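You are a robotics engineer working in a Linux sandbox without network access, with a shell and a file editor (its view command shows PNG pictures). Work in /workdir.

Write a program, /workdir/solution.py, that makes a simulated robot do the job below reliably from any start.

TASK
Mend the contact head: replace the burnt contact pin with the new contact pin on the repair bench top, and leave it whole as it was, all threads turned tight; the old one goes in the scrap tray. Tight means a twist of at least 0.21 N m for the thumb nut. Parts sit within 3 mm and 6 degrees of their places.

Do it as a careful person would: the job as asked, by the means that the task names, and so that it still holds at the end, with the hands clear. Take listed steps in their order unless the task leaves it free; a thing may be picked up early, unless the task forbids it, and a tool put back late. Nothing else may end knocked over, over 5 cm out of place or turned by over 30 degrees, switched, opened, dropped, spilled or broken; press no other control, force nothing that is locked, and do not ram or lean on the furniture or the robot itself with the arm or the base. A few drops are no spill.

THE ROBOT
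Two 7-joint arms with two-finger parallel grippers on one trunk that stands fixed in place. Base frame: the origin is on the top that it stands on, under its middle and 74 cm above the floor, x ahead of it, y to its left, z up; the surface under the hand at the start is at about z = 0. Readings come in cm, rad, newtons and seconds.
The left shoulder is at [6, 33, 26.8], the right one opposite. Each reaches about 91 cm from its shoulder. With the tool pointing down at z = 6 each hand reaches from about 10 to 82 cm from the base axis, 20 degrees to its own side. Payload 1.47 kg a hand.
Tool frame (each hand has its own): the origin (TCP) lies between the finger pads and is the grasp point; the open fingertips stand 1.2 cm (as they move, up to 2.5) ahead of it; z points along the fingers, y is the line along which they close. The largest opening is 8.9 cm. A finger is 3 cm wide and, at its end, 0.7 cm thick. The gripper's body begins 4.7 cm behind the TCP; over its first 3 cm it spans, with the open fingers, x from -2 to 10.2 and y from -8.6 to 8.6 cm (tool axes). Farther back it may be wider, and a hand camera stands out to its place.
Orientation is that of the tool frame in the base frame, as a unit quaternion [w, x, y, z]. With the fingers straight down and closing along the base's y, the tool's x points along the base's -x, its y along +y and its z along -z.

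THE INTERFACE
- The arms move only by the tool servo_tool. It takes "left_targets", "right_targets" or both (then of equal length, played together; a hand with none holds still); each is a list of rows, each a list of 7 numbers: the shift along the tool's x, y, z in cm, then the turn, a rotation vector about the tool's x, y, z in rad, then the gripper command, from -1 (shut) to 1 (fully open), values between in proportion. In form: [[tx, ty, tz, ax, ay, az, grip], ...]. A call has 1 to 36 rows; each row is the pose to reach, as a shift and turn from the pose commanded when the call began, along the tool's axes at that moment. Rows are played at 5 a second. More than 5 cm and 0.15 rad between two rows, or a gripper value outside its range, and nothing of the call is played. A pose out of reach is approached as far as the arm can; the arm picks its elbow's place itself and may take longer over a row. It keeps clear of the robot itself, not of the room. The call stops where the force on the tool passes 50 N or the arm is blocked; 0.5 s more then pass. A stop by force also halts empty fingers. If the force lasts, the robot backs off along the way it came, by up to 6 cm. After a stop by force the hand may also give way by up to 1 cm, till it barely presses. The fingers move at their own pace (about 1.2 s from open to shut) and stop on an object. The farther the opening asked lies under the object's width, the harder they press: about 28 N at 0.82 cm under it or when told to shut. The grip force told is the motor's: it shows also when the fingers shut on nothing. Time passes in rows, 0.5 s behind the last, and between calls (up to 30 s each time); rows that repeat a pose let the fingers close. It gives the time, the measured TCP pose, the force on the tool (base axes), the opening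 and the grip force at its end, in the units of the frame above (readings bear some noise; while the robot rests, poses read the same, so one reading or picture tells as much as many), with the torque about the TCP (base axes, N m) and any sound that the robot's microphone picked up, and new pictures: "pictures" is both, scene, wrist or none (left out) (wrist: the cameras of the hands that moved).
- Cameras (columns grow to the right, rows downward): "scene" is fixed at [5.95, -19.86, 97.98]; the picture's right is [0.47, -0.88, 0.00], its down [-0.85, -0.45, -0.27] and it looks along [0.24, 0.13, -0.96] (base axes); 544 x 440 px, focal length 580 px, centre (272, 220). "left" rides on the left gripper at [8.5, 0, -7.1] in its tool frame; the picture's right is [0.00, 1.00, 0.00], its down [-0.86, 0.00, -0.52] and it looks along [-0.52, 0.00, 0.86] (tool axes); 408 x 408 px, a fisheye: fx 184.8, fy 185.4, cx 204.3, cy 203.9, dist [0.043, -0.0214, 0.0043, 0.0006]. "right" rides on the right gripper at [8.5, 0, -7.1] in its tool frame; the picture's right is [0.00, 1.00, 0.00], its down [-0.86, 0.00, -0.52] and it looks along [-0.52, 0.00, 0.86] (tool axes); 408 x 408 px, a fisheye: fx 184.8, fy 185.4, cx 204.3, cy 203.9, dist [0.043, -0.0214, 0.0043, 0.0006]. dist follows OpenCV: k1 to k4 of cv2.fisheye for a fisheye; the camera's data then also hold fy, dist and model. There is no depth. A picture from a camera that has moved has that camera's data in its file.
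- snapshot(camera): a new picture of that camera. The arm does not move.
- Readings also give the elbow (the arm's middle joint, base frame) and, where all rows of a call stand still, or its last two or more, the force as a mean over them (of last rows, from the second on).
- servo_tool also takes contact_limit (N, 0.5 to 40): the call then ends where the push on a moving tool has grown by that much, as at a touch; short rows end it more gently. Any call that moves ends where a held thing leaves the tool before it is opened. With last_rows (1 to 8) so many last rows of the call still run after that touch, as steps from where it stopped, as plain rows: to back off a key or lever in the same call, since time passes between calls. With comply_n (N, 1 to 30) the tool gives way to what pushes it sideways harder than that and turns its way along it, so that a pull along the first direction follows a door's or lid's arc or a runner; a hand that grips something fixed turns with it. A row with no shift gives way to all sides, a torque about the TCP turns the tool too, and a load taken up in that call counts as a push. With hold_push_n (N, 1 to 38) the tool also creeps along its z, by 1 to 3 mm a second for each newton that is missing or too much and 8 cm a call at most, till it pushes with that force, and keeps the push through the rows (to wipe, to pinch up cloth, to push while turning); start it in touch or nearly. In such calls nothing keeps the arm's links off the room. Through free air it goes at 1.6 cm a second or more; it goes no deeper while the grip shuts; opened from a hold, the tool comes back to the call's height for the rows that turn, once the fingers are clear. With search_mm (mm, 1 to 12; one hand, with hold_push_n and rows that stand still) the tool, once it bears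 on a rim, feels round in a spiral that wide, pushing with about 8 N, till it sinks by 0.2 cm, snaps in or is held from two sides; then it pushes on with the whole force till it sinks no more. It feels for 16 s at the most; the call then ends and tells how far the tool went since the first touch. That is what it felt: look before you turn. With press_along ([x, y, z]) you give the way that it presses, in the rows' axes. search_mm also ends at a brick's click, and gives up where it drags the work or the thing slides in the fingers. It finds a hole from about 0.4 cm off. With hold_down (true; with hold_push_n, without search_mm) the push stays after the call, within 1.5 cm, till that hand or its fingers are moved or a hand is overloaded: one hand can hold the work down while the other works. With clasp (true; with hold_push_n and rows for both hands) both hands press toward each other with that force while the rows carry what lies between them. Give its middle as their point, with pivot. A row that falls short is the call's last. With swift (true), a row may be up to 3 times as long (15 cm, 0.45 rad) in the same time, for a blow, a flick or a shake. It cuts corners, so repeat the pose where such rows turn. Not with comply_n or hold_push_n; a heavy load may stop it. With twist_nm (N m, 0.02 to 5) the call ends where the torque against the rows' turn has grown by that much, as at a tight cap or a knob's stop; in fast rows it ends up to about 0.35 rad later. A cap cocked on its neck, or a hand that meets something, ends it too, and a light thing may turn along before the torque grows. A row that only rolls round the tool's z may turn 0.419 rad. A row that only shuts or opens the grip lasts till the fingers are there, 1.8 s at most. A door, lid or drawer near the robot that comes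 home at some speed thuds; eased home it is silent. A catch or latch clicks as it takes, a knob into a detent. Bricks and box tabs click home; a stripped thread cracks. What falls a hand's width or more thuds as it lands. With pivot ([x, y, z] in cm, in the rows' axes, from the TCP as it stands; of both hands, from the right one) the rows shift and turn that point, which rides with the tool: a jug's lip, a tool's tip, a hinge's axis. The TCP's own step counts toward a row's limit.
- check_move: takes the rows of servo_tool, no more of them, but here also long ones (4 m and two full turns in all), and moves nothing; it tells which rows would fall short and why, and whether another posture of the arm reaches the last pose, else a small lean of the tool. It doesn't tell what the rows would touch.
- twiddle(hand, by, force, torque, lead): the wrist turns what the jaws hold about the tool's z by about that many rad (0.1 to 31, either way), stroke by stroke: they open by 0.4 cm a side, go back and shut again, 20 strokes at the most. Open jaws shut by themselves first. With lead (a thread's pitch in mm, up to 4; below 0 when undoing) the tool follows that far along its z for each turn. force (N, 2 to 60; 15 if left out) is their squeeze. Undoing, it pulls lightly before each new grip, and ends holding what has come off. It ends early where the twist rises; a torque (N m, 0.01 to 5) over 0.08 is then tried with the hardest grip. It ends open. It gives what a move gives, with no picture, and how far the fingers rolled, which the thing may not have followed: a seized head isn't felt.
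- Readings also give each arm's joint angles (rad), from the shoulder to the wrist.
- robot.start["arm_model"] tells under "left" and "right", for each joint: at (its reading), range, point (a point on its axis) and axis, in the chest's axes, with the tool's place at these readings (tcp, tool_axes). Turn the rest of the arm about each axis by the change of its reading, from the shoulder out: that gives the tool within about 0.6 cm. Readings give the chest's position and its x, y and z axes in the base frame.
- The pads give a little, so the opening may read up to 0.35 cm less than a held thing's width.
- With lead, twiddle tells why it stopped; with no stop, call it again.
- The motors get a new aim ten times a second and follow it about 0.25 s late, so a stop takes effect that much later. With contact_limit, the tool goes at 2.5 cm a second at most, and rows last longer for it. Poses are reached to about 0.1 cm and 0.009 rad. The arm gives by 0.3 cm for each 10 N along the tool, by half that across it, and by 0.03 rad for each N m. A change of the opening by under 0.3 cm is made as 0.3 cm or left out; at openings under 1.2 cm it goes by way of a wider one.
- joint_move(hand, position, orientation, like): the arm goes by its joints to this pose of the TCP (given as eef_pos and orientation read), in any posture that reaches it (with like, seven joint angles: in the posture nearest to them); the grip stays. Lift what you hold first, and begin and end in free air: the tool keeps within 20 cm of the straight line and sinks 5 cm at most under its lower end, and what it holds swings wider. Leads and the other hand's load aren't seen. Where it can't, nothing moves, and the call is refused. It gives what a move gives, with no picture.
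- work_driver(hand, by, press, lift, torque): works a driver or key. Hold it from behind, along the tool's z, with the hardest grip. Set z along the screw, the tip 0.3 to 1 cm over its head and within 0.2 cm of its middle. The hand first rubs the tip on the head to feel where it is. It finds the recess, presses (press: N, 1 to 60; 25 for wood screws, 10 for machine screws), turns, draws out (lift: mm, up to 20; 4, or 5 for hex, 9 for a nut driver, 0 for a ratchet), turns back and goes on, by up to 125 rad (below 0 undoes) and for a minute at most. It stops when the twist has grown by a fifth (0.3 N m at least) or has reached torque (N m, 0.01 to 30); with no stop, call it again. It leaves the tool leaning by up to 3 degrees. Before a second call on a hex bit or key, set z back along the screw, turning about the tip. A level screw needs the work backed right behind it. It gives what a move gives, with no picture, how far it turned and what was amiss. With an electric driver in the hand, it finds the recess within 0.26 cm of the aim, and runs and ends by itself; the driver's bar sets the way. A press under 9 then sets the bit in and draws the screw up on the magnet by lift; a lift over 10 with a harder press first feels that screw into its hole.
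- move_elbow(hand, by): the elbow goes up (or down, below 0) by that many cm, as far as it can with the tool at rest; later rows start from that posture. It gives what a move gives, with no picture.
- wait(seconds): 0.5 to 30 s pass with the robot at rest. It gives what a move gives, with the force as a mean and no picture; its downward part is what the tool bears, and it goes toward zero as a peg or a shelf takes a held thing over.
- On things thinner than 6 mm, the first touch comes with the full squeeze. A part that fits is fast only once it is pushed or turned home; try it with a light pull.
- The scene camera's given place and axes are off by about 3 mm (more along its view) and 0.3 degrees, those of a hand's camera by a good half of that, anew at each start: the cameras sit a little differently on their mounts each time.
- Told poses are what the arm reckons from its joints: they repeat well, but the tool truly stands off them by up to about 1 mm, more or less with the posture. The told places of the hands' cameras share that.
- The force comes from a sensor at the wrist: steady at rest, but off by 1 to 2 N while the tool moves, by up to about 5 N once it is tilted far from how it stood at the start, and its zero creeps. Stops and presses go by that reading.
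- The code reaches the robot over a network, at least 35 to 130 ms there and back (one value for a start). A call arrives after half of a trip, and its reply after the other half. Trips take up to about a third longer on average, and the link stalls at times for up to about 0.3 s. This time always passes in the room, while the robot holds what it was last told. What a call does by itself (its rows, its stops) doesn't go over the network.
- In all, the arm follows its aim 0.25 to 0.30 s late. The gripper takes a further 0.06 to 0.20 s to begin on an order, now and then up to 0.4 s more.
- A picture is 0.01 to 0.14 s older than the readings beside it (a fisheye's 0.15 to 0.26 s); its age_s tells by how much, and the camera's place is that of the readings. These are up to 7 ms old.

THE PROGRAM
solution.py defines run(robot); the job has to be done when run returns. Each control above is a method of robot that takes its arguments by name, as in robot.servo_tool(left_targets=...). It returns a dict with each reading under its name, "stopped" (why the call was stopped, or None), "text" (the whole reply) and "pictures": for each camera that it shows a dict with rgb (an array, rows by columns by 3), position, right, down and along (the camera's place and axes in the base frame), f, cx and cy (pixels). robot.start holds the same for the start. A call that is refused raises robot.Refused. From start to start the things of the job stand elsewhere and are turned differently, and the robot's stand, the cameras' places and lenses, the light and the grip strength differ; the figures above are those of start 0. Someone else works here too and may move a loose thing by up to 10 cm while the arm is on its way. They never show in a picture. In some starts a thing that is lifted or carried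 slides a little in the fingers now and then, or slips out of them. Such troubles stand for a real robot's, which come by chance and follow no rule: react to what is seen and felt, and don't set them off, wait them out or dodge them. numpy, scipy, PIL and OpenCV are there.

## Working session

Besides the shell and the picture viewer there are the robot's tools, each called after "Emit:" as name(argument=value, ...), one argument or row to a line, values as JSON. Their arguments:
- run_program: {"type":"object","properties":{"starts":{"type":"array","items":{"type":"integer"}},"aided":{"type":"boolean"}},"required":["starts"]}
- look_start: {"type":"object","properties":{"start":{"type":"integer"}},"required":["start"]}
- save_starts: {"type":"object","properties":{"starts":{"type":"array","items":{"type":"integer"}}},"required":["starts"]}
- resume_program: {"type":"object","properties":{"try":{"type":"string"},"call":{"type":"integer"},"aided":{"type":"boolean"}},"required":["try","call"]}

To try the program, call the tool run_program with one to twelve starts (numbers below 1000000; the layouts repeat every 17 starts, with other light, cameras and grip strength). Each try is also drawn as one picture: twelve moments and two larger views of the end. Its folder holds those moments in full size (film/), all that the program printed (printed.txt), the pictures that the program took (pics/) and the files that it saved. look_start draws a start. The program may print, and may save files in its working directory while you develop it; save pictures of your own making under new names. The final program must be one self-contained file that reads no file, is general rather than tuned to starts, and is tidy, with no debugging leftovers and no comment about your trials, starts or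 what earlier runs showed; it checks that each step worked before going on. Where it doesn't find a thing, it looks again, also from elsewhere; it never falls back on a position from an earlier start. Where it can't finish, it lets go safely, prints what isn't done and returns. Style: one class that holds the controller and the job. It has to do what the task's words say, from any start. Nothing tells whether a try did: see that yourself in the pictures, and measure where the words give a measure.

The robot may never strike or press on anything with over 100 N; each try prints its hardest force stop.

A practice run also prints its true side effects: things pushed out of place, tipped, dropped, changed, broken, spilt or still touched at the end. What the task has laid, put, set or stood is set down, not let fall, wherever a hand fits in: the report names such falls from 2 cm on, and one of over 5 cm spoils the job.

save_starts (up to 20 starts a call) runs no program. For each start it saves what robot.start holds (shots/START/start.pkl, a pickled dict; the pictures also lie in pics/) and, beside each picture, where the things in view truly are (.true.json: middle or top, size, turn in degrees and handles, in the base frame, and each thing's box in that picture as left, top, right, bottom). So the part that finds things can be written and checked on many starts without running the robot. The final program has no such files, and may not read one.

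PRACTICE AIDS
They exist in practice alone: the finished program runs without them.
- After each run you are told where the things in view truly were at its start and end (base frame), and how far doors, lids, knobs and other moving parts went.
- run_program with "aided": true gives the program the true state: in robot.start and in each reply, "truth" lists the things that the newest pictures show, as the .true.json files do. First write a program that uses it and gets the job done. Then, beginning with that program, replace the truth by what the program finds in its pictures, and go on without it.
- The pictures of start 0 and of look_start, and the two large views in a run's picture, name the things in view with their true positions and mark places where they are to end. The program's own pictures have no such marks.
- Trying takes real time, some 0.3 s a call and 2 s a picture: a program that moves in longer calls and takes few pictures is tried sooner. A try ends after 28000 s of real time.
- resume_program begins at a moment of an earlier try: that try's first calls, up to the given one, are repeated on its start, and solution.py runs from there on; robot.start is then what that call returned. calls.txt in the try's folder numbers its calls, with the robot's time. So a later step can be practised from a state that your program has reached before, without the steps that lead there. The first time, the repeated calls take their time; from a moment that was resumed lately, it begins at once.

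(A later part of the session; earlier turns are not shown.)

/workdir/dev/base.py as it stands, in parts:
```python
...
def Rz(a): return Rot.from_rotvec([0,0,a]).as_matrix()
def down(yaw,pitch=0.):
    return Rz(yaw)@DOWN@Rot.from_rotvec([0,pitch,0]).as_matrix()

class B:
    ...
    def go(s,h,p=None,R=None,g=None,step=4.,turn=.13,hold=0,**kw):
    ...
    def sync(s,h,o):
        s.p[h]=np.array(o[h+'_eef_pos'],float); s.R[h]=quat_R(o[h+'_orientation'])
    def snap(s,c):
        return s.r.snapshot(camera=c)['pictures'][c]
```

View /workdir/pics/a.png

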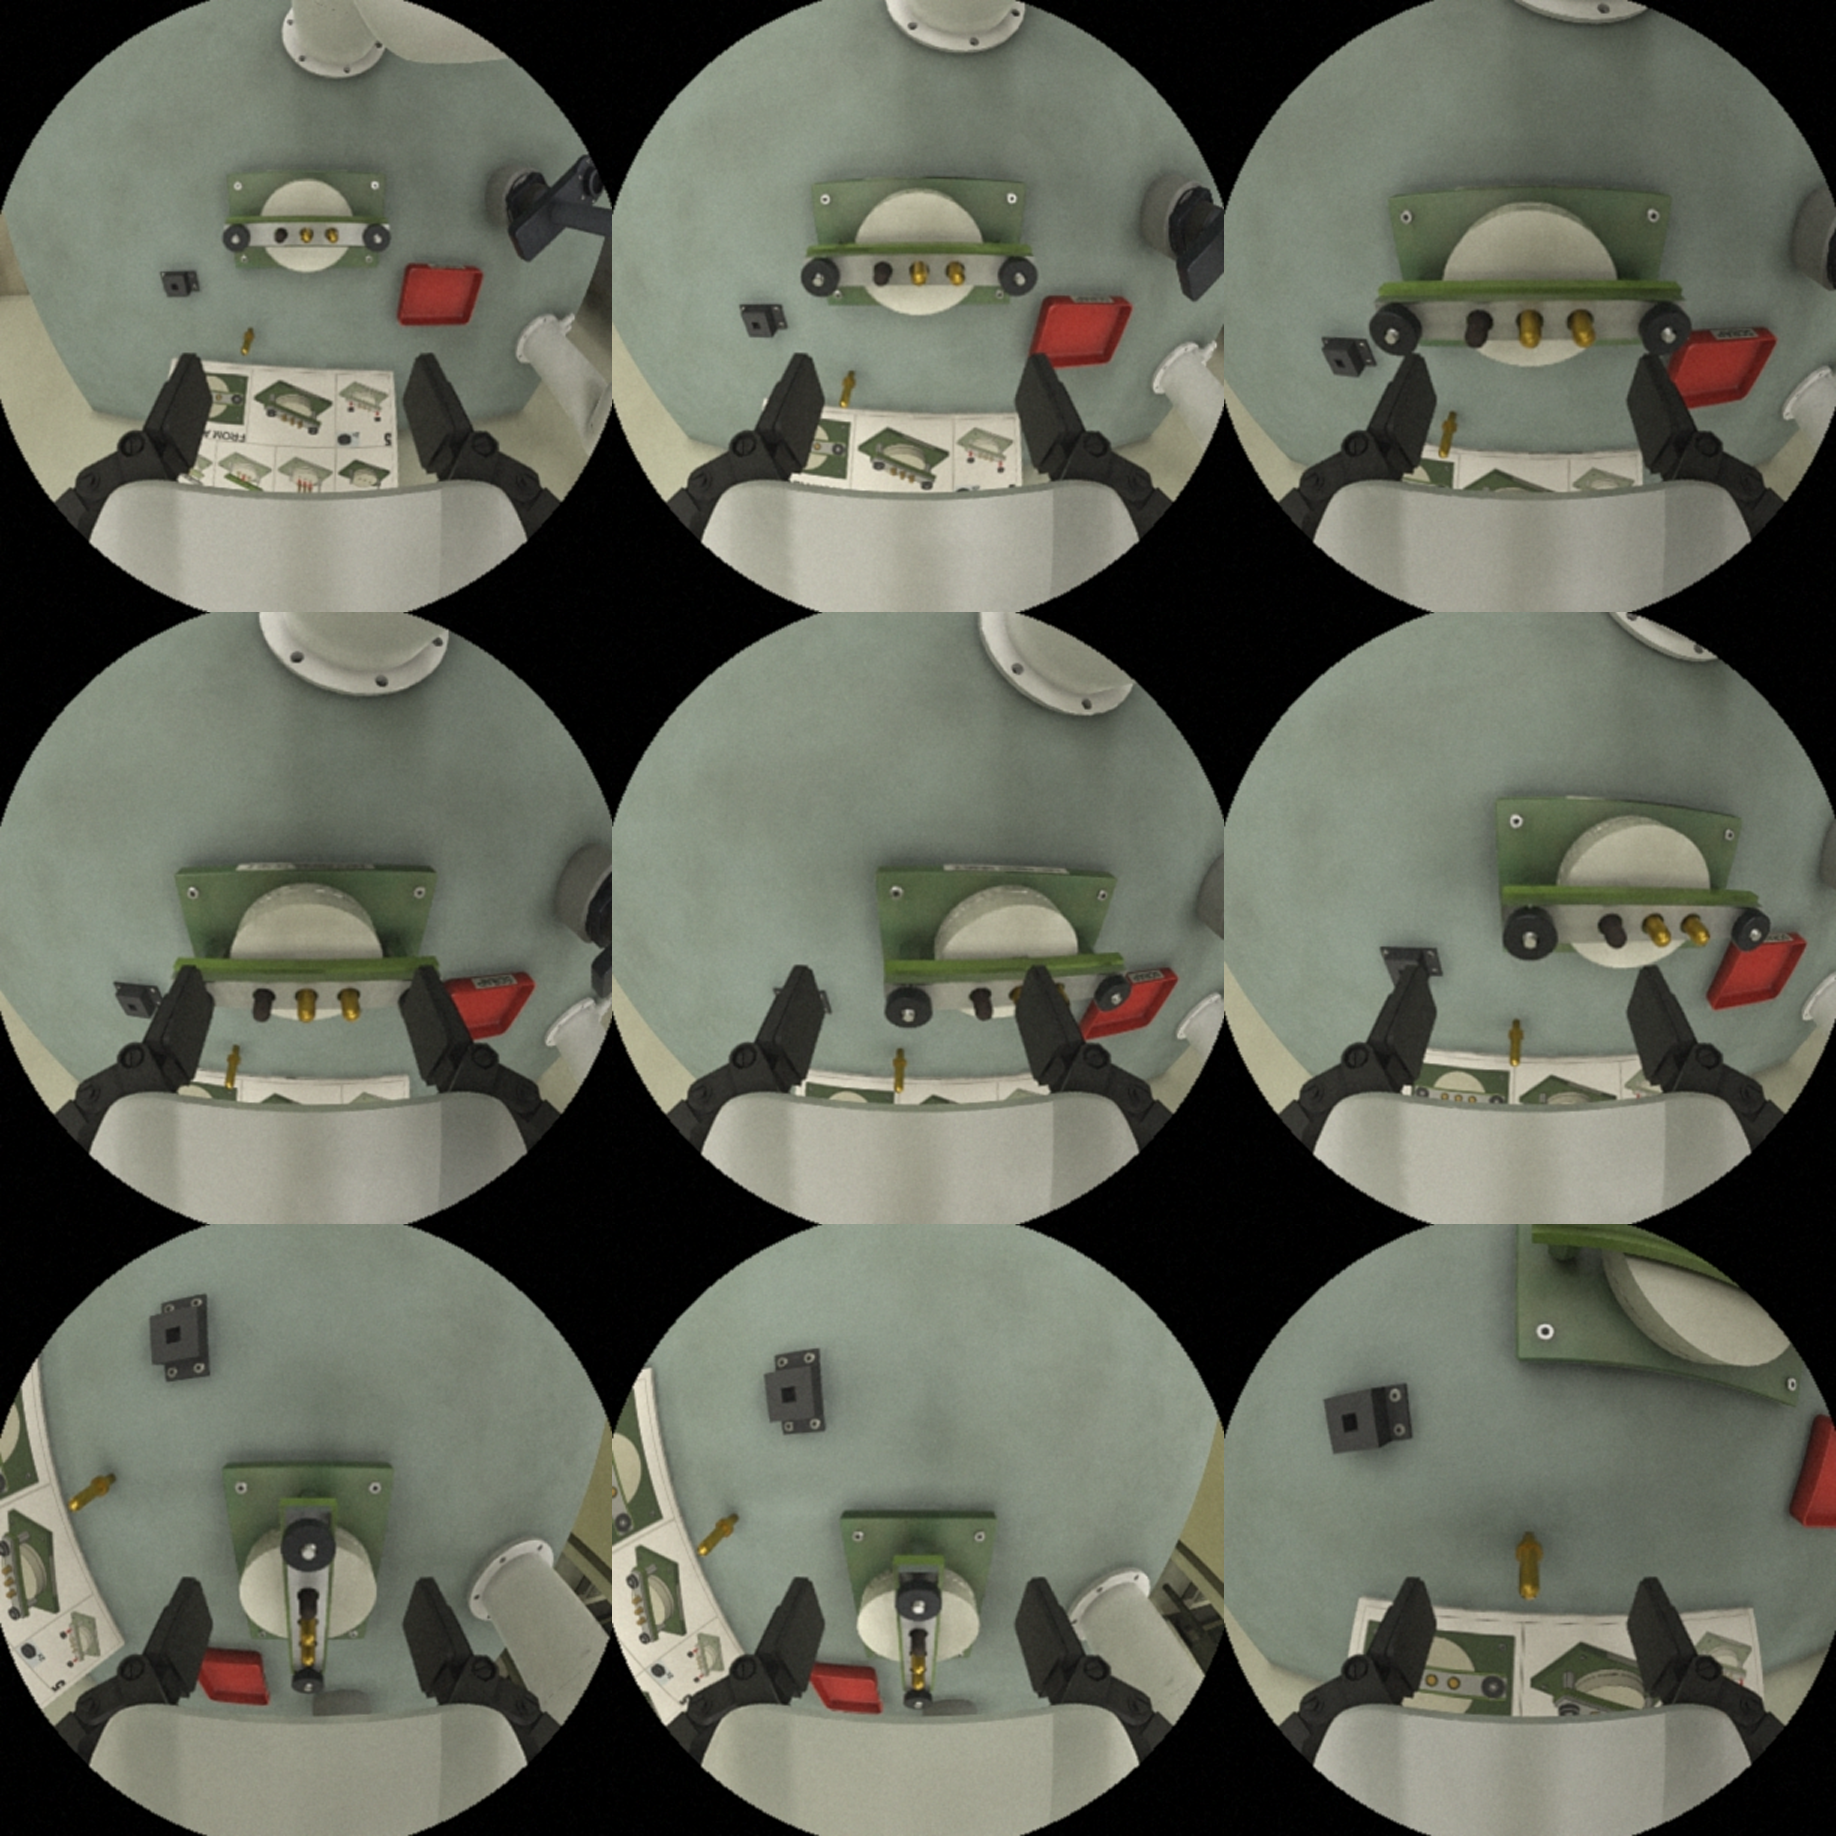

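View /workdir/pics/b.png

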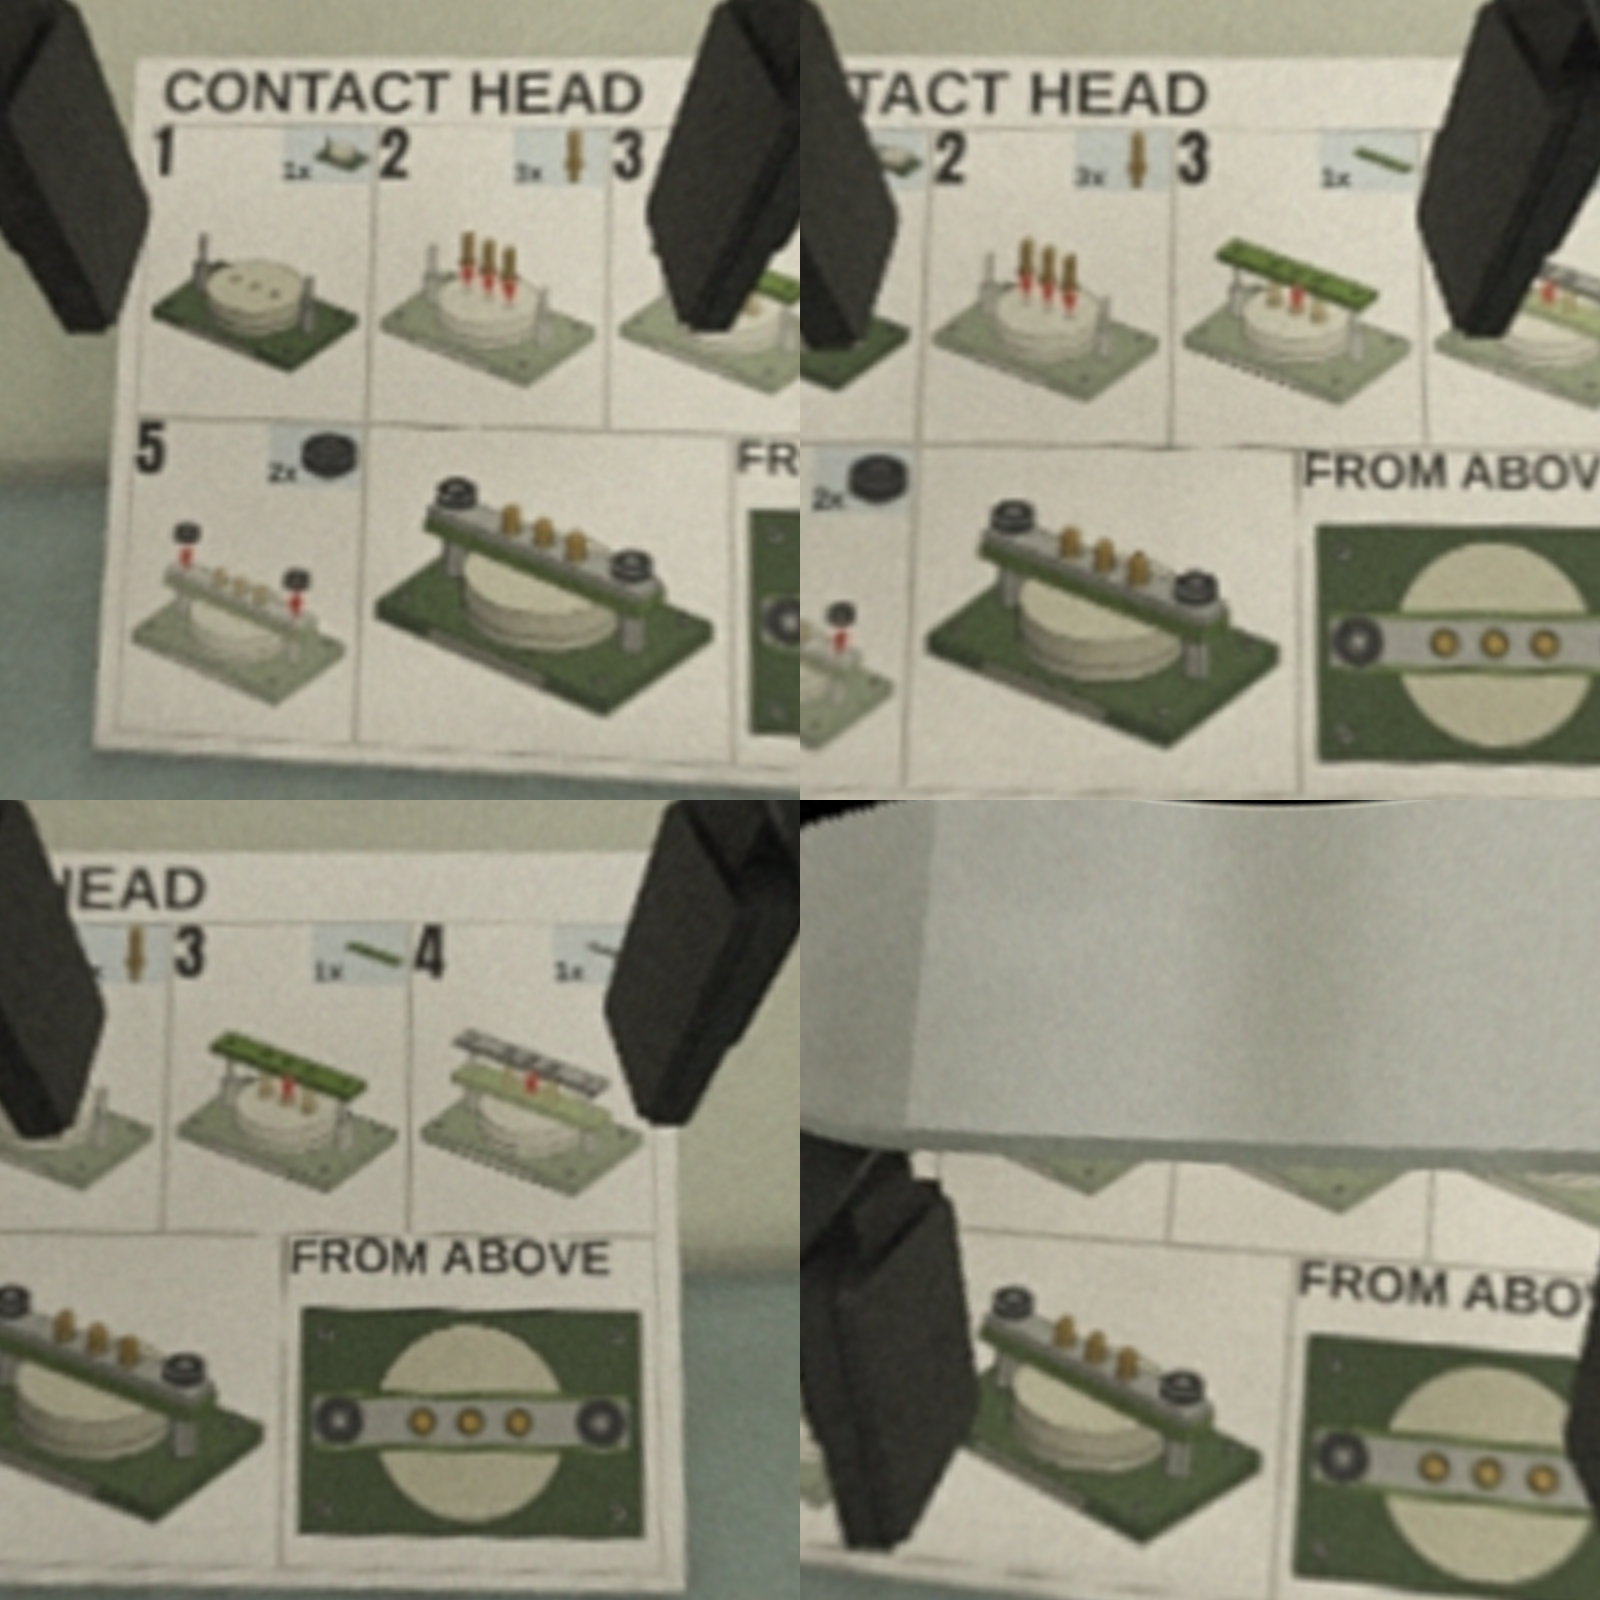

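```bash
cd /workdir; cat >> dev/base.py <<'EOF'
    def grip(s,h,gap,hold=1,**kw):
        return s.go(h,g=float(np.clip(gap/8.88*2-1,-1,1)),hold=hold,**kw)
    def tw(s,h,**kw):
        o=s.r.twiddle(hand=h,**kw); s.sync(h,o); s.g[h]=o[h+'_finger_gap']/8.88*2-1
        print('TW',kw,s.brief(o,h)); return o
    def brief(s,o,h):
        other='left' if h=='right' else 'right'
        return ' | '.join(l for l in o['text'].split('\n') if not l.startswith((other,'chest','truth')))
    def truth(s,names=None):
        o=s.r.snapshot(camera=s.cam)
        for t in o['truth']['things'] if isinstance(o['truth'],dict) else o['truth']:
            if names is None or any(n in t['name'] for n in names): print('   ',{k:v for k,v in t.items() if k not in('box','size')})
        return o
EOF
cat > dev/e2.py <<'EOF'
def run(robot):
    b=B(robot); h='right'; b.cam=h
    c=np.array([26,-17.8,0]); yaw=np.radians(45)
    f=np.array([np.cos(yaw),np.sin(yaw),0]); u=np.array([np.sin(yaw),-np.cos(yaw),0]); Z=np.array([0,0,1.])
    n=c+7.6*u
    b.go(h,n+20*Z,down(yaw+.8)); b.grip(h,4.5)
    b.go(h,n+12*Z); b.snap(h)
    b.go(h,n+10.05*Z,contact_limit=5); b.snap(h)
    o=b.grip(h,2.4,hold=3); print(b.brief(o,h)); print(o.keys()); b.truth(['nut'])
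    for k in range(3):
        o=b.tw(h,by=-6.28,force=25,lead=-1.25); b.truth(['nut'])
    print(o.keys())
EOF
cat dev/base.py dev/e2.py > solution.py
```

```text
(no output)
```

Emit:
run_program(
  starts=[0],
  aided=true,
)

```text
start 0: the program ran to its end; ended at 108 s after 14 calls; force stops 0; side effects: none; picture: runs/003_start0/film.png
truly, at the start (base frame, cm): contact pin middle [24.0, -15.8, 6.3], turned -45.0 degrees; contact pin middle [26.0, -17.8, 6.3], turned -45.0 degrees; contact pin middle [45.5, -11.5, 3.1], turned -67.0 degrees; guide bar middle [26.0, -17.8, 6.1], turned -45.0 degrees; clamp bar middle [26.0, -17.8, 7.0], turned -45.0 degrees; thumb nut middle [20.6, -12.4, 8.1], turned -45.0 degrees; thumb nut middle [31.4, -23.2, 8.1], turned -45.0 degrees; burnt contact pin middle [28.0, -19.8, 6.3], turned -45.0 degrees; scrap tray top [19.0, 4.8, 0.4], turned -45.0 degrees; leaflet middle [55.3, 3.8, 13.3], turned -49.0 degrees; contact head body middle [26.0, -17.8, 4.6], turned -45.0 degrees; scrap tray middle [19.0, 4.8, 1.3], turned -45.0 degrees
truly, at the end (base frame, cm): contact pin middle [24.0, -15.9, 6.3], turned -45.0 degrees; contact pin middle [26.0, -17.8, 6.3], turned -45.0 degrees; contact pin middle [45.5, -11.5, 3.1], turned -67.0 degrees; guide bar middle [26.0, -17.8, 6.1], turned -45.0 degrees; clamp bar middle [26.0, -17.8, 7.0], turned -45.0 degrees; thumb nut middle [20.6, -12.5, 8.1], turned -45.0 degrees; thumb nut middle [31.4, -23.2, 8.5], turned -46.0 degrees; burnt contact pin middle [28.0, -19.8, 6.3], turned -45.0 degrees; scrap tray top [19.0, 4.8, 0.4], turned -45.0 degrees; contact head body middle [26.0, -17.8, 4.6], turned -45.0 degrees; leaflet middle [55.3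, 3.8, 13.3], turned -49.0 degrees; scrap tray middle [19.0, 4.8, 1.3], turned -45.0 degrees
]}
TW {'by': -6.28, 'force': 25, 'lead': -1.25} clock: 34.0 | right_eef_pos: [31.38, -23.18, 10.22] | right_orientation: [-0.001, 0.703, 0.711, -0.001] | right_ft_force: [0.0, 0.2, 0.0] | right_mean force: [0.01, 0.16, -0.08] | right_wrist_torque: [-0.03, 0.01, 0.01] | right_finger_gap: 4.48 | right_grasp_force: 0.1 | right_joint angles: [0.599, -0.496, -0.262, 2.889, -0.18, 0.747, -1.082] | right_elbow: [-1.09, -39.5, 54.98] | fingers rolled: -6.283 | strokes: 3
    {'name': 'thumb nut', 'centre': [20.6, -12.5, 8.1], 'yaw': -45.0, 'tilt': 0, 'foot_top_z': [7.4, 8.9]}
    {'name': 'thumb nut', 'centre': [31.4, -23.2, 8.3], 'yaw': -46.0, 'tilt': 0, 'foot_top_z': [7.5, 9.0]}
TW {'by': -6.28, 'force': 25, 'lead': -1.25} clock: 70.9 | right_eef_pos: [31.41, -23.24, 10.31] | right_orientation: [-0.002, 0.705, 0.71, -0.005] | right_ft_force: [0.3, 0.1, 0.2] | right_mean force: [0.27, 0.1, 0.12] | right_wrist_torque: [-0.01, 0.05, 0.0] | right_finger_gap: 4.48 | right_grasp_force: 0.1 | right_joint angles: [0.59, -0.492, -0.251, 2.882, -0.171, 0.759, -1.086] | right_elbow: [-1.1, -39.29, 55.0] | fingers rolled: -6.283 | strokes: 4
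    {'name': 'thumb nut', 'centre': [20.6, -12.5, 8.1], 'yaw': -45.0, 'tilt': 0, 'foot_top_z': [7.4, 8.9]}
    {'name': 'thumb nut', 'centre': [31.4, -23.2, 8.4], 'yaw': -46.0, 'tilt': 0, 'foot_top_z': [7.6, 9.1]}
TW {'by': -6.28, 'force': 25, 'lead': -1.25} clock: 108.0 | right_eef_pos: [31.39, -23.22, 10.46] | right_orientation: [-0.004, 0.706, 0.708, -0.006] | right_ft_force: [0.1, 0.1, 0.2] | right_mean force: [0.22, 0.16, 0.15] | right_wrist_torque: [-0.01, 0.02, 0.01] | right_finger_gap: 4.48 | right_grasp_force: 0.0 | right_joint angles: [0.595, -0.494, -0.257, 2.878, -0.171, 0.766, -1.08] | right_elbow: [-1.11, -39.42, 55.0] | fingers rolled: -6.283 | strokes: 4
    {'name': 'thumb nut', 'centre': [20.6, -12.5, 8.1], 'yaw': -45.0, 'tilt': 0, 'foot_top_z': [7.4, 8.9]}
    {'name': 'thumb nut', 'centre': [31.4, -23.2, 8.5], 'yaw': -46.0, 'tilt': 0, 'foot_top_z': [7.8, 9.3]}
dict_keys(['stopped', 'text', 'clock', 'left_eef_pos', 'left_orientation', 'left_ft_force', 'left_mean force', 'left_wrist_torque', 'left_finger_gap', 'left_grasp_force', 'left_joint angles', 'left_elbow', 'right_eef_pos', 'right_orientation', 'right_ft_force', 'right_mean force', 'right_wrist_torque', 'right_finger_gap', 'right_grasp_force', 'right_joint angles', 'right_elbow', 'chest position', 'chest axes', 'fingers rolled', 'strokes', 'truth', 'pictures'])
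```

```bash
cd /workdir; cat $(ls -d runs/* | tail -1)/printed.txt
```

```text
go right [ 31.37 -23.17  20.  ] -> [31.34, -23.17, 19.96] [0.0, 0.714, -0.7, 0.001] F [0.0, 0.1, -0.1] T [-0.02, 0.01, 0.01] gap 8.88 0.0 J [-0.346, -0.852, 0.623, 2.69, 0.48, 1.236, 1.48] None
go right [ 31.37 -23.17  20.  ] -> [31.37, -23.18, 19.97] [0.0, 0.713, -0.701, 0.001] F [0.0, -0.1, 0.0] T [0.01, -0.01, 0.0] gap 4.52 0.1 J [-0.346, -0.85, 0.621, 2.69, 0.48, 1.236, 1.48] None
go right [ 31.37 -23.17  12.  ] -> [31.42, -23.19, 12.01] [0.001, 0.713, -0.701, 0.0] F [0.1, 0.1, 0.0] T [-0.01, 0.03, 0.02] gap 4.52 0.1 J [-0.34, -0.7, 0.761, 2.836, 0.581, 0.941, 1.473] None
go right [ 31.37 -23.17  10.05] -> [31.36, -23.14, 10.0] [0.001, 0.713, -0.701, 0.001] F [0.1, -0.1, 0.2] T [0.01, 0.01, 0.0] gap 4.52 0.1 J [-0.346, -0.639, 0.805, 2.866, 0.607, 0.85, 1.475] None
go right [ 31.37 -23.17  10.05] -> [31.38, -23.15, 10.11] [0.0, 0.713, -0.701, 0.001] F [-1.2, -0.5, 2.8] T [-0.01, 0.02, -0.01] gap 3.0 15.8 J [-0.344, -0.642, 0.803, 2.864, 0.606, 0.853, 1.475] None
clock: 9.4 | right_eef_pos: [31.38, -23.15, 10.11] | right_orientation: [0.0, 0.713, -0.701, 0.001] | right_ft_force: [-1.2, -0.5, 2.8] | right_mean force: [-0.51, -0.31, 1.4] | right_wrist_torque: [-0.01, 0.02, -0.01] | right_finger_gap: 3.0 | right_grasp_force: 15.8 | right_joint angles: [-0.344, -0.642, 0.803, 2.864, 0.606, 0.853, 1.475] | right_elbow: [-6.49, -24.5, 52.51] | right joints allow a turn about the tool's z of: [1.92, -5.76]
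dict_keys(['stopped', 'text', 'clock', 'left_eef_pos', 'left_orientation', 'left_ft_force', 'left_mean force', 'left_wrist_torque', 'left_finger_gap', 'left_grasp_force', 'left_joint angles', 'left_elbow', 'right_eef_pos', 'right_orientation', 'right_ft_force', 'right_mean force', 'right_wrist_torque', 'right_finger_gap', 'right_grasp_force', 'right_joint angles', 'right_elbow', "right joints allow a turn about the tool's z of", 'chest position', 'chest axes', 'truth', 'pictures'])
    {'name': 'thumb nut', 'centre': [20.6, -12.4, 8.1], 'yaw': -45.0, 'tilt': 0, 'foot_top_z': [7.4, 8.9]}
    {'name': 'thumb nut', 'centre': [31.4, -23.2, 8.1], 'yaw': -45.0, 'tilt': 0, 'foot_top_z': [7.4, 8.9]}
TW {'by': -6.28, 'force': 25, 'lead': -1.25} clock: 34.0 | right_eef_pos: [31.38, -23.18, 10.22] | right_orientation: [-0.001, 0.703, 0.711, -0.001] | right_ft_force: [0.0, 0.2, 0.0] | right_mean force: [0.01, 0.16, -0.08] | right_wrist_torque: [-0.03, 0.01, 0.01] | right_finger_gap: 4.48 | right_grasp_force: 0.1 | right_joint angles: [0.599, -0.496, -0.262, 2.889, -0.18, 0.747, -1.082] | right_elbow: [-1.09, -39.5, 54.98] | fingers rolled: -6.283 | strokes: 3
    {'name': 'thumb nut', 'centre': [20.6, -12.5, 8.1], 'yaw': -45.0, 'tilt': 0, 'foot_top_z': [7.4, 8.9]}
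    {'name': 'thumb nut', 'centre': [31.4, -23.2, 8.3], 'yaw': -46.0, 'tilt': 0, 'foot_top_z': [7.5, 9.0]}
TW {'by': -6.28, 'force': 25, 'lead': -1.25} clock: 70.9 | right_eef_pos: [31.41, -23.24, 10.31] | right_orientation: [-0.002, 0.705, 0.71, -0.005] | right_ft_force: [0.3, 0.1, 0.2] | right_mean force: [0.27, 0.1, 0.12] | right_wrist_torque: [-0.01, 0.05, 0.0] | right_finger_gap: 4.48 | right_grasp_force: 0.1 | right_joint angles: [0.59, -0.492, -0.251, 2.882, -0.171, 0.759, -1.086] | right_elbow: [-1.1, -39.29, 55.0] | fingers rolled: -6.283 | strokes: 4
    {'name': 'thumb nut', 'centre': [20.6, -12.5, 8.1], 'yaw': -45.0, 'tilt': 0, 'foot_top_z': [7.4, 8.9]}
    {'name': 'thumb nut', 'centre': [31.4, -23.2, 8.4], 'yaw': -46.0, 'tilt': 0, 'foot_top_z': [7.6, 9.1]}
TW {'by': -6.28, 'force': 25, 'lead': -1.25} clock: 108.0 | right_eef_pos: [31.39, -23.22, 10.46] | right_orientation: [-0.004, 0.706, 0.708, -0.006] | right_ft_force: [0.1, 0.1, 0.2] | right_mean force: [0.22, 0.16, 0.15] | right_wrist_torque: [-0.01, 0.02, 0.01] | right_finger_gap: 4.48 | right_grasp_force: 0.0 | right_joint angles: [0.595, -0.494, -0.257, 2.878, -0.171, 0.766, -1.08] | right_elbow: [-1.11, -39.42, 55.0] | fingers rolled: -6.283 | strokes: 4
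    {'name': 'thumb nut', 'centre': [20.6, -12.5, 8.1], 'yaw': -45.0, 'tilt': 0, 'foot_top_z': [7.4, 8.9]}
    {'name': 'thumb nut', 'centre': [31.4, -23.2, 8.5], 'yaw': -46.0, 'tilt': 0, 'foot_top_z': [7.8, 9.3]}
dict_keys(['stopped', 'text', 'clock', 'left_eef_pos', 'left_orientation', 'left_ft_force', 'left_mean force', 'left_wrist_torque', 'left_finger_gap', 'left_grasp_force', 'left_joint angles', 'left_elbow', 'right_eef_pos', 'right_orientation', 'right_ft_force', 'right_mean force', 'right_wrist_torque', 'right_finger_gap', 'right_grasp_force', 'right_joint angles', 'right_elbow', 'chest position', 'chest axes', 'fingers rolled', 'strokes', 'truth', 'pictures'])
```

```bash
cd /workdir; cat > dev/e3.py <<'EOF'
def run(robot):
    b=B(robot); h='right'; b.cam=h
    c=np.array([26,-17.8,0]); yaw=np.radians(45)
    f=np.array([np.cos(yaw),np.sin(yaw),0]); u=np.array([np.sin(yaw),-np.cos(yaw),0]); Z=np.array([0,0,1.])
    n=c+7.6*u
    def G(gap): return gap/8.88*2-1
    def roll(a,dz,g,step=.41,pre=[],post=[],**kw):
        k=int(np.ceil(abs(a)/step))
        rows=pre+[[0,0,dz*i/k,0,0,a*i/k,g] for i in range(1,k+1)]+[[0,0,dz,0,0,a,x] for x in post]
        try:
            o=robot.servo_tool(**{h+'_targets':rows},**kw)
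            print('roll',a,dz,kw,b.brief(o,h)); 
            if o['stopped']: b.sync(h,o)
            else: b.p[h]=b.p[h]+b.R[h][:,2]*dz; b.R[h]=b.R[h]@Rz(a)
            b.g[h]=rows[-1][-1]
            return o
        except robot.Refused as e: print('refused',a,dz,kw,e)
    b.go(h,n+14*Z,down(yaw-.4)); b.grip(h,4.2)
    roll(-2.5,-.06,G(4.2))
    roll(-2.5,0,G(4.2))
    roll(2.5,0,G(4.2),step=1.2,swift=True)
    roll(2.5,0,G(4.2),step=.44,swift=True)
    o=b.go(h,n+14*Z,down(yaw-.4))
    b.go(h,n+10.1*Z,contact_limit=5)
    for k in range(3):
        b.grip(h,2.2,hold=0)
        roll(-2.7,0,G(2.2))
        roll(-2.7,0,G(2.2))
        b.grip(h,4.0,hold=0)
        roll(5.4,0,G(4.0))
        b.go(h,b.p[h]+.108*Z)
        b.truth(['nut'])
EOF
cat dev/base.py dev/e3.py > solution.py
```

```text
(no output)
```

Emit:
run_program(
  starts=[0],
  aided=true,
)

```text
start 0: the program ran to its end; ended at 51 s after 29 calls; force stops 0; side effects: none; picture: runs/004_start0/film.png
truly, at the start (base frame, cm): contact pin middle [24.0, -15.8, 6.3], turned -45.0 degrees; contact pin middle [26.0, -17.8, 6.3], turned -45.0 degrees; contact pin middle [45.5, -11.5, 3.1], turned -67.0 degrees; guide bar middle [26.0, -17.8, 6.1], turned -45.0 degrees; clamp bar middle [26.0, -17.8, 7.0], turned -45.0 degrees; thumb nut middle [20.6, -12.4, 8.1], turned -45.0 degrees; thumb nut middle [31.4, -23.2, 8.1], turned -45.0 degrees; burnt contact pin middle [28.0, -19.8, 6.3], turned -45.0 degrees; scrap tray top [19.0, 4.8, 0.4], turned -45.0 degrees; leaflet middle [55.3, 3.8, 13.3], turned -49.0 degrees; contact head body middle [26.0, -17.8, 4.6], turned -45.0 degrees; scrap tray middle [19.0, 4.8, 1.3], turned -45.0 degrees
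truly, at the end (base frame, cm): contact pin middle [24.0, -15.8, 6.3], turned -45.0 degrees; contact pin middle [26.0, -17.8, 6.3], turned -45.0 degrees; contact pin middle [45.5, -11.5, 3.1], turned -67.0 degrees; guide bar middle [26.0, -17.8, 6.1], turned -45.0 degrees; clamp bar middle [26.0, -17.8, 7.0], turned -45.0 degrees; thumb nut middle [20.6, -12.4, 8.1], turned -45.0 degrees; thumb nut middle [31.4, -23.2, 8.5], turned 163.0 degrees; burnt contact pin middle [28.0, -19.8, 6.3], turned -45.0 degrees; scrap tray top [19.0, 4.8, 0.4], turned -45.0 degrees; contact head body middle [26.0, -17.8, 4.6], turned -45.0 degrees; leaflet middle [55.3, 3.8, 13.3], turned -49.0 degrees; scrap tray middle [19.0, 4.8, 1.3], turned -45.0 degrees
698, -6.283]
go right [ 31.37 -23.17  10.32] -> [31.4, -23.17, 10.31] [0.0, -0.19, 0.982, -0.002] F [0.2, 0.2, 0.2] T [-0.03, 0.03, 0.0] gap 4.04 0.0 J [-0.536, -0.796, 0.995, 2.838, 0.796, 0.986, 2.531] None
    {'name': 'thumb nut', 'centre': [20.6, -12.4, 8.1], 'yaw': -45.0, 'tilt': 0, 'foot_top_z': [7.4, 8.9]}
    {'name': 'thumb nut', 'centre': [31.4, -23.2, 8.4], 'yaw': -147.0, 'tilt': 0, 'foot_top_z': [7.6, 9.1]}
go right [ 31.37 -23.17  10.32] -> [31.42, -23.21, 10.31] [0.0, -0.19, 0.982, -0.001] F [-0.2, 0.5, 0.3] T [-0.2, -0.07, 0.01] gap 2.92 22.0 J [-0.538, -0.794, 0.993, 2.838, 0.796, 0.986, 2.529] None
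roll -2.7 0 {} clock: 43.1 | right_eef_pos: [31.39, -23.21, 10.36] | right_orientation: [0.001, 1.0, -0.025, 0.0] | right_ft_force: [-1.8, 0.2, 3.2] | right_wrist_torque: [0.04, -0.01, -0.03] | right_finger_gap: 2.92 | right_grasp_force: 21.7 | right_joint angles: [-0.045, -0.539, 0.468, 2.883, 0.335, 0.775, 0.171] | right_elbow: [-4.91, -30.1, 54.39] | right joints allow a turn about the tool's z of: [3.491, -4.363]
roll -2.7 0 {} clock: 45.1 | right_eef_pos: [31.41, -23.22, 10.42] | right_orientation: [-0.001, 0.246, 0.969, 0.0] | right_ft_force: [-2.1, -0.1, 3.8] | right_wrist_torque: [-0.02, 0.07, -0.02] | right_finger_gap: 2.92 | right_grasp_force: 21.2 | right_joint angles: [0.445, -0.494, -0.089, 2.892, -0.059, 0.744, -2.236] | right_elbow: [-2.21, -37.38, 55.1] | right joints allow a turn about the tool's z of: [6.109, -1.571]
go right [ 31.37 -23.17  10.32] -> [31.42, -23.21, 10.43] [-0.001, 0.244, 0.97, 0.0] F [0.2, 0.1, 0.1] T [-0.02, 0.03, 0.0] gap 3.96 0.0 J [0.443, -0.494, -0.087, 2.892, -0.059, 0.744, -2.239] None
roll 5.4 0 {} clock: 50.1 | right_eef_pos: [31.38, -23.16, 10.31] | right_orientation: [0.001, -0.19, 0.982, -0.002] | right_ft_force: [0.1, 0.1, 0.2] | right_wrist_torque: [-0.02, 0.02, 0.0] | right_finger_gap: 3.96 | right_grasp_force: 0.0 | right_joint angles: [-0.517, -0.778, 0.977, 2.841, 0.778, 0.969, 2.546] | right_elbow: [-7.91, -20.1, 49.7] | right joints allow a turn about the tool's z of: [0.698, -6.283]
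go right [ 31.37 -23.17  10.42] -> [31.36, -23.15, 10.37] [0.0, -0.192, 0.981, -0.002] F [0.1, 0.2, 0.2] T [-0.04, 0.03, -0.01] gap 3.96 0.0 J [-0.513, -0.78, 0.97, 2.841, 0.775, 0.972, 2.541] None
    {'name': 'thumb nut', 'centre': [20.6, -12.4, 8.1], 'yaw': -45.0, 'tilt': 0, 'foot_top_z': [7.4, 8.9]}
    {'name': 'thumb nut', 'centre': [31.4, -23.2, 8.5], 'yaw': 163.0, 'tilt': 0, 'foot_top_z': [7.7, 9.2]}
```

```bash
cd /workdir; sed 's/right_//g' $(ls -d runs/* | tail -1)/printed.txt | head -24
```

```text
go right [ 31.37 -23.17  14.  ] -> [31.29, -23.2, 13.96] [0.0, -0.189, 0.982, 0.0] F [0.2, 0.1, 0.0] T [-0.01, 0.03, 0.0] gap 8.88 0.0 J [-0.525, -0.894, 0.89, 2.789, 0.73, 1.14, 2.536] None
go right [ 31.37 -23.17  14.  ] -> [31.39, -23.19, 13.98] [-0.001, -0.192, 0.981, 0.001] F [-0.1, 0.1, 0.0] T [-0.01, 0.0, 0.0] gap 4.2 0.0 J [-0.529, -0.887, 0.89, 2.786, 0.728, 1.138, 2.531] None
roll -2.5 -0.06 {} clock: 6.1 | eef_pos: [31.36, -23.16, 14.01] | orientation: [-0.002, 0.992, -0.126, -0.001] | ft_force: [0.0, 0.0, 0.1] | wrist_torque: [0.01, 0.0, 0.0] | finger_gap: 4.2 | grasp_force: 0.0 | joint angles: [-0.033, -0.637, 0.419, 2.827, 0.311, 0.932, 0.374] | elbow: [-7.49, -30.4, 53.2] | right joints allow a turn about the tool's z of: [3.142, -4.538]
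roll -2.5 0 {} clock: 8.1 | eef_pos: [31.35, -23.14, 14.02] | orientation: [0.0, 0.433, 0.901, 0.0] | ft_force: [0.0, 0.0, -0.2] | wrist_torque: [0.01, 0.01, 0.0] | finger_gap: 4.2 | grasp_force: 0.1 | joint angles: [0.456, -0.592, -0.091, 2.836, -0.065, 0.897, -1.826] | elbow: [-4.59, -38.69, 54.0] | right joints allow a turn about the tool's z of: [5.76, -2.094]
refused 2.5 0 {'swift': True} row 1 steps farther than a row can; nothing moved
roll 2.5 0 {'swift': True} clock: 9.9 | eef_pos: [31.46, -23.18, 14.07] | orientation: [-0.001, 0.991, -0.131, -0.002] | ft_force: [0.0, 0.2, 0.0] | wrist_torque: [-0.01, -0.01, 0.01] | finger_gap: 4.2 | grasp_force: 0.1 | joint angles: [-0.044, -0.635, 0.428, 2.824, 0.314, 0.937, 0.377] | elbow: [-7.4, -30.19, 53.21] | right joints allow a turn about the tool's z of: [3.142, -4.538]
go right [ 31.37 -23.17  14.  ] -> [31.38, -23.16, 13.95] [0.001, -0.191, 0.982, -0.002] F [0.0, 0.3, -0.1] T [-0.04, -0.01, 0.01] gap 4.2 0.0 J [-0.517, -0.885, 0.887, 2.789, 0.721, 1.129, 2.543] None
go right [ 31.37 -23.17  10.1 ] -> [31.34, -23.21, 10.11] [0.0, -0.192, 0.981, -0.001] F [0.0, 0.1, 0.0] T [-0.02, 0.02, 0.0] gap 4.2 0.0 J [-0.545, -0.799, 1.007, 2.84, 0.812, 0.984, 2.517] None
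go right [ 31.37 -23.17  10.1 ] -> [31.35, -23.22, 10.12] [0.0, -0.192, 0.981, -0.002] F [0.2, -0.2, 0.1] T [-0.01, 0.02, -0.01] gap 3.0 22.2 J [-0.545, -0.799, 1.007, 2.841, 0.81, 0.984, 2.517] None
roll -2.7 0 {} clock: 20.5 | eef_pos: [31.42, -23.2, 10.13] | orientation: [0.003, 1.0, -0.027, 0.002] | ft_force: [0.0, -3.2, 3.5] | wrist_torque: [0.0, -0.07, -0.02] | finger_gap: 3.0 | grasp_force: 21.1 | joint angles: [-0.073, -0.536, 0.504, 2.885, 0.354, 0.768, 0.164] | elbow: [-4.79, -29.69, 54.31] | right joints allow a turn about the tool's z of: [3.491, -4.363]
roll -2.7 0 {} clock: 22.4 | eef_pos: [31.37, -23.18, 10.17] | orientation: [0.0, 0.244, 0.97, -0.001] | ft_force: [-2.1, -1.0, 3.4] | wrist_torque: [0.01, -0.06, -0.03] | finger_gap: 3.0 | grasp_force: 21.3 | joint angles: [0.419, -0.485, -0.056, 2.894, -0.04, 0.735, -2.25] | elbow: [-2.11, -36.91, 55.2] | right joints allow a turn about the tool's z of: [6.109, -1.571]
go right [ 31.37 -23.17  10.1 ] -> [31.38, -23.19, 10.06] [0.0, 0.248, 0.969, -0.001] F [-0.2, 0.2, 0.1] T [-0.02, -0.02, 0.0] gap 3.96 0.0 J [0.417, -0.482, -0.054, 2.896, -0.038, 0.73, -2.243] None
roll 5.4 0 {} clock: 26.8 | eef_pos: [31.4, -23.2, 10.04] | orientation: [0.0, -0.189, 0.982, -0.002] | ft_force: [0.0, 0.1, 0.1] | wrist_torque: [-0.02, 0.01, 0.0] | finger_gap: 3.96 | grasp_force: 0.0 | joint angles: [-0.545, -0.794, 1.007, 2.84, 0.808, 0.979, 2.525] | elbow: [-7.91, -19.38, 49.38] | right joints allow a turn about the tool's z of: [0.698, -6.283]
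go right [ 31.37 -23.17  10.21] -> [31.38, -23.18, 10.15] [0.0, -0.193, 0.981, -0.001] F [0.0, 0.3, 0.1] T [-0.04, 0.01, 0.0] gap 3.96 0.0 J [-0.541, -0.794, 1.0, 2.84, 0.805, 0.983, 2.52] None
    {'name': 'thumb nut', 'centre': [20.6, -12.4, 8.1], 'yaw': -45.0, 'tilt': 0, 'foot_top_z': [7.4, 8.9]}
    {'name': 'thumb nut', 'centre': [31.4, -23.2, 8.3], 'yaw': -96.0, 'tilt': 0, 'foot_top_z': [7.5, 9.0]}
go right [ 31.37 -23.17  10.21] -> [31.39, -23.19, 10.16] [0.0, -0.193, 0.981, -0.001] F [0.2, 0.0, 0.2] T [-0.02, 0.03, -0.01] gap 2.96 22.5 J [-0.541, -0.794, 1.0, 2.84, 0.805, 0.981, 2.52] None
roll -2.7 0 {} clock: 31.3 | eef_pos: [31.39, -23.19, 10.2] | orientation: [0.001, 1.0, -0.026, 0.002] | ft_force: [0.4, 0.4, 0.2] | wrist_torque: [0.02, 0.03, -0.02] | finger_gap: 2.96 | grasp_force: 22.0 | joint angles: [-0.049, -0.536, 0.476, 2.887, 0.34, 0.766, 0.171] | elbow: [-4.81, -30.11, 54.4] | right joints allow a turn about the tool's z of: [3.491, -4.363]
roll -2.7 0 {} clock: 33.2 | eef_pos: [31.4, -23.21, 10.25] | orientation: [0.002, 0.245, 0.969, 0.0] | ft_force: [-0.6, 0.4, 2.6] | wrist_torque: [-0.04, 0.06, 0.02] | finger_gap: 2.96 | grasp_force: 22.3 | joint angles: [0.421, -0.492, -0.059, 2.897, -0.044, 0.733, -2.244] | elbow: [-2.31, -37.0, 55.09] | right joints allow a turn about the tool's z of: [6.109, -1.571]
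go right [ 31.37 -23.17  10.21] -> [31.4, -23.21, 10.24] [0.002, 0.245, 0.969, 0.0] F [0.0, 0.0, 0.0] T [-0.01, 0.01, 0.0] gap 4.04 0.1 J [0.421, -0.492, -0.058, 2.897, -0.044, 0.733, -2.246] None
roll 5.4 0 {} clock: 38.6 | eef_pos: [31.44, -23.16, 10.22] | orientation: [0.001, -0.188, 0.982, -0.002] | ft_force: [0.5, -0.5, 0.4] | wrist_torque: [0.07, 0.05, 0.0] | finger_gap: 4.04 | grasp_force: 0.0 | joint angles: [-0.539, -0.794, 0.998, 2.838, 0.799, 0.983, 2.534] | elbow: [-8.01, -19.51, 49.41] | right joints allow a turn about the tool's z of: [0.698, -6.283]
go right [ 31.37 -23.17  10.32] -> [31.4, -23.17, 10.31] [0.0, -0.19, 0.982, -0.002] F [0.2, 0.2, 0.2] T [-0.03, 0.03, 0.0] gap 4.04 0.0 J [-0.536, -0.796, 0.995, 2.838, 0.796, 0.986, 2.531] None
    {'name': 'thumb nut', 'centre': [20.6, -12.4, 8.1], 'yaw': -45.0, 'tilt': 0, 'foot_top_z': [7.4, 8.9]}
    {'name': 'thumb nut', 'centre': [31.4, -23.2, 8.4], 'yaw': -147.0, 'tilt': 0, 'foot_top_z': [7.6, 9.1]}
```

```bash
cd /workdir; cat >> dev/base.py <<'EOF'
    def roll(s,h,a,dz,gap,pre=0,post=0,step=.41,**kw):
        g=gap/8.88*2-1; k=int(np.ceil(abs(a)/step))
        rows=[[0,0,0,0,0,0,g]]*pre+[[0,0,dz*i/k,0,0,a*i/k,g] for i in range(1,k+1)]+[[0,0,dz,0,0,a,g]]*post
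        o=s.r.servo_tool(**{h+'_targets':rows},**kw)
        print('roll',a,dz,o['clock'],o[h+'_eef_pos'],'F',o[h+'_ft_force'],'T',o[h+'_wrist_torque'],'gap',o[h+'_finger_gap'],o[h+'_grasp_force'],'J7',o[h+'_joint angles'][6],o['stopped'],[ (k,v) for k,v in o.items() if not k.startswith(('left','right','chest','truth','pict','text','clock','stopped'))])
        if o['stopped'] or 'hold_push_n' in kw: s.sync(h,o)
        else: s.p[h]=s.p[h]+s.R[h][:,2]*dz; s.R[h]=s.R[h]@Rz(a)
        s.g[h]=g; s.last=o
        return o
EOF
cat > dev/e4.py <<'EOF'
def run(robot):
    b=B(robot); h='right'; b.cam=h
    c=np.array([26,-17.8,0]); yaw=np.radians(45)
    f=np.array([np.cos(yaw),np.sin(yaw),0]); u=np.array([np.sin(yaw),-np.cos(yaw),0]); Z=np.array([0,0,1.])
    n=c+7.6*u
    b.go(h,n+14*Z,down(yaw-.6),g=0); 
    b.go(h,n+10.1*Z,contact_limit=5)
    A=5.8
    for k in range(18):
        o=b.roll(h,-A,-(.125*A/6.283+.12),2.2,pre=1,post=2)
        if k%3==0 or o[h+'_ft_force'][2]>-1.5: b.truth(['nut'])
        if o[h+'_ft_force'][2]>-1.5:
            o=b.go(h,b.p[h]+.2*Z,hold=2)
            if o[h+'_ft_force'][2]>-1.5: break
            b.go(h,b.p[h]-.2*Z)
        b.roll(h,A,.12,3.9,pre=1)
    b.go(h,b.p[h]+2*Z); b.truth(['nut'])
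    b.go(h,R=down(yaw+1.57)); b.truth(['nut'])
    b.go(h,b.p[h]+2*u); b.truth(['nut'])
EOF
cat dev/base.py dev/e4.py > solution.py
```

```text
(no output)
```

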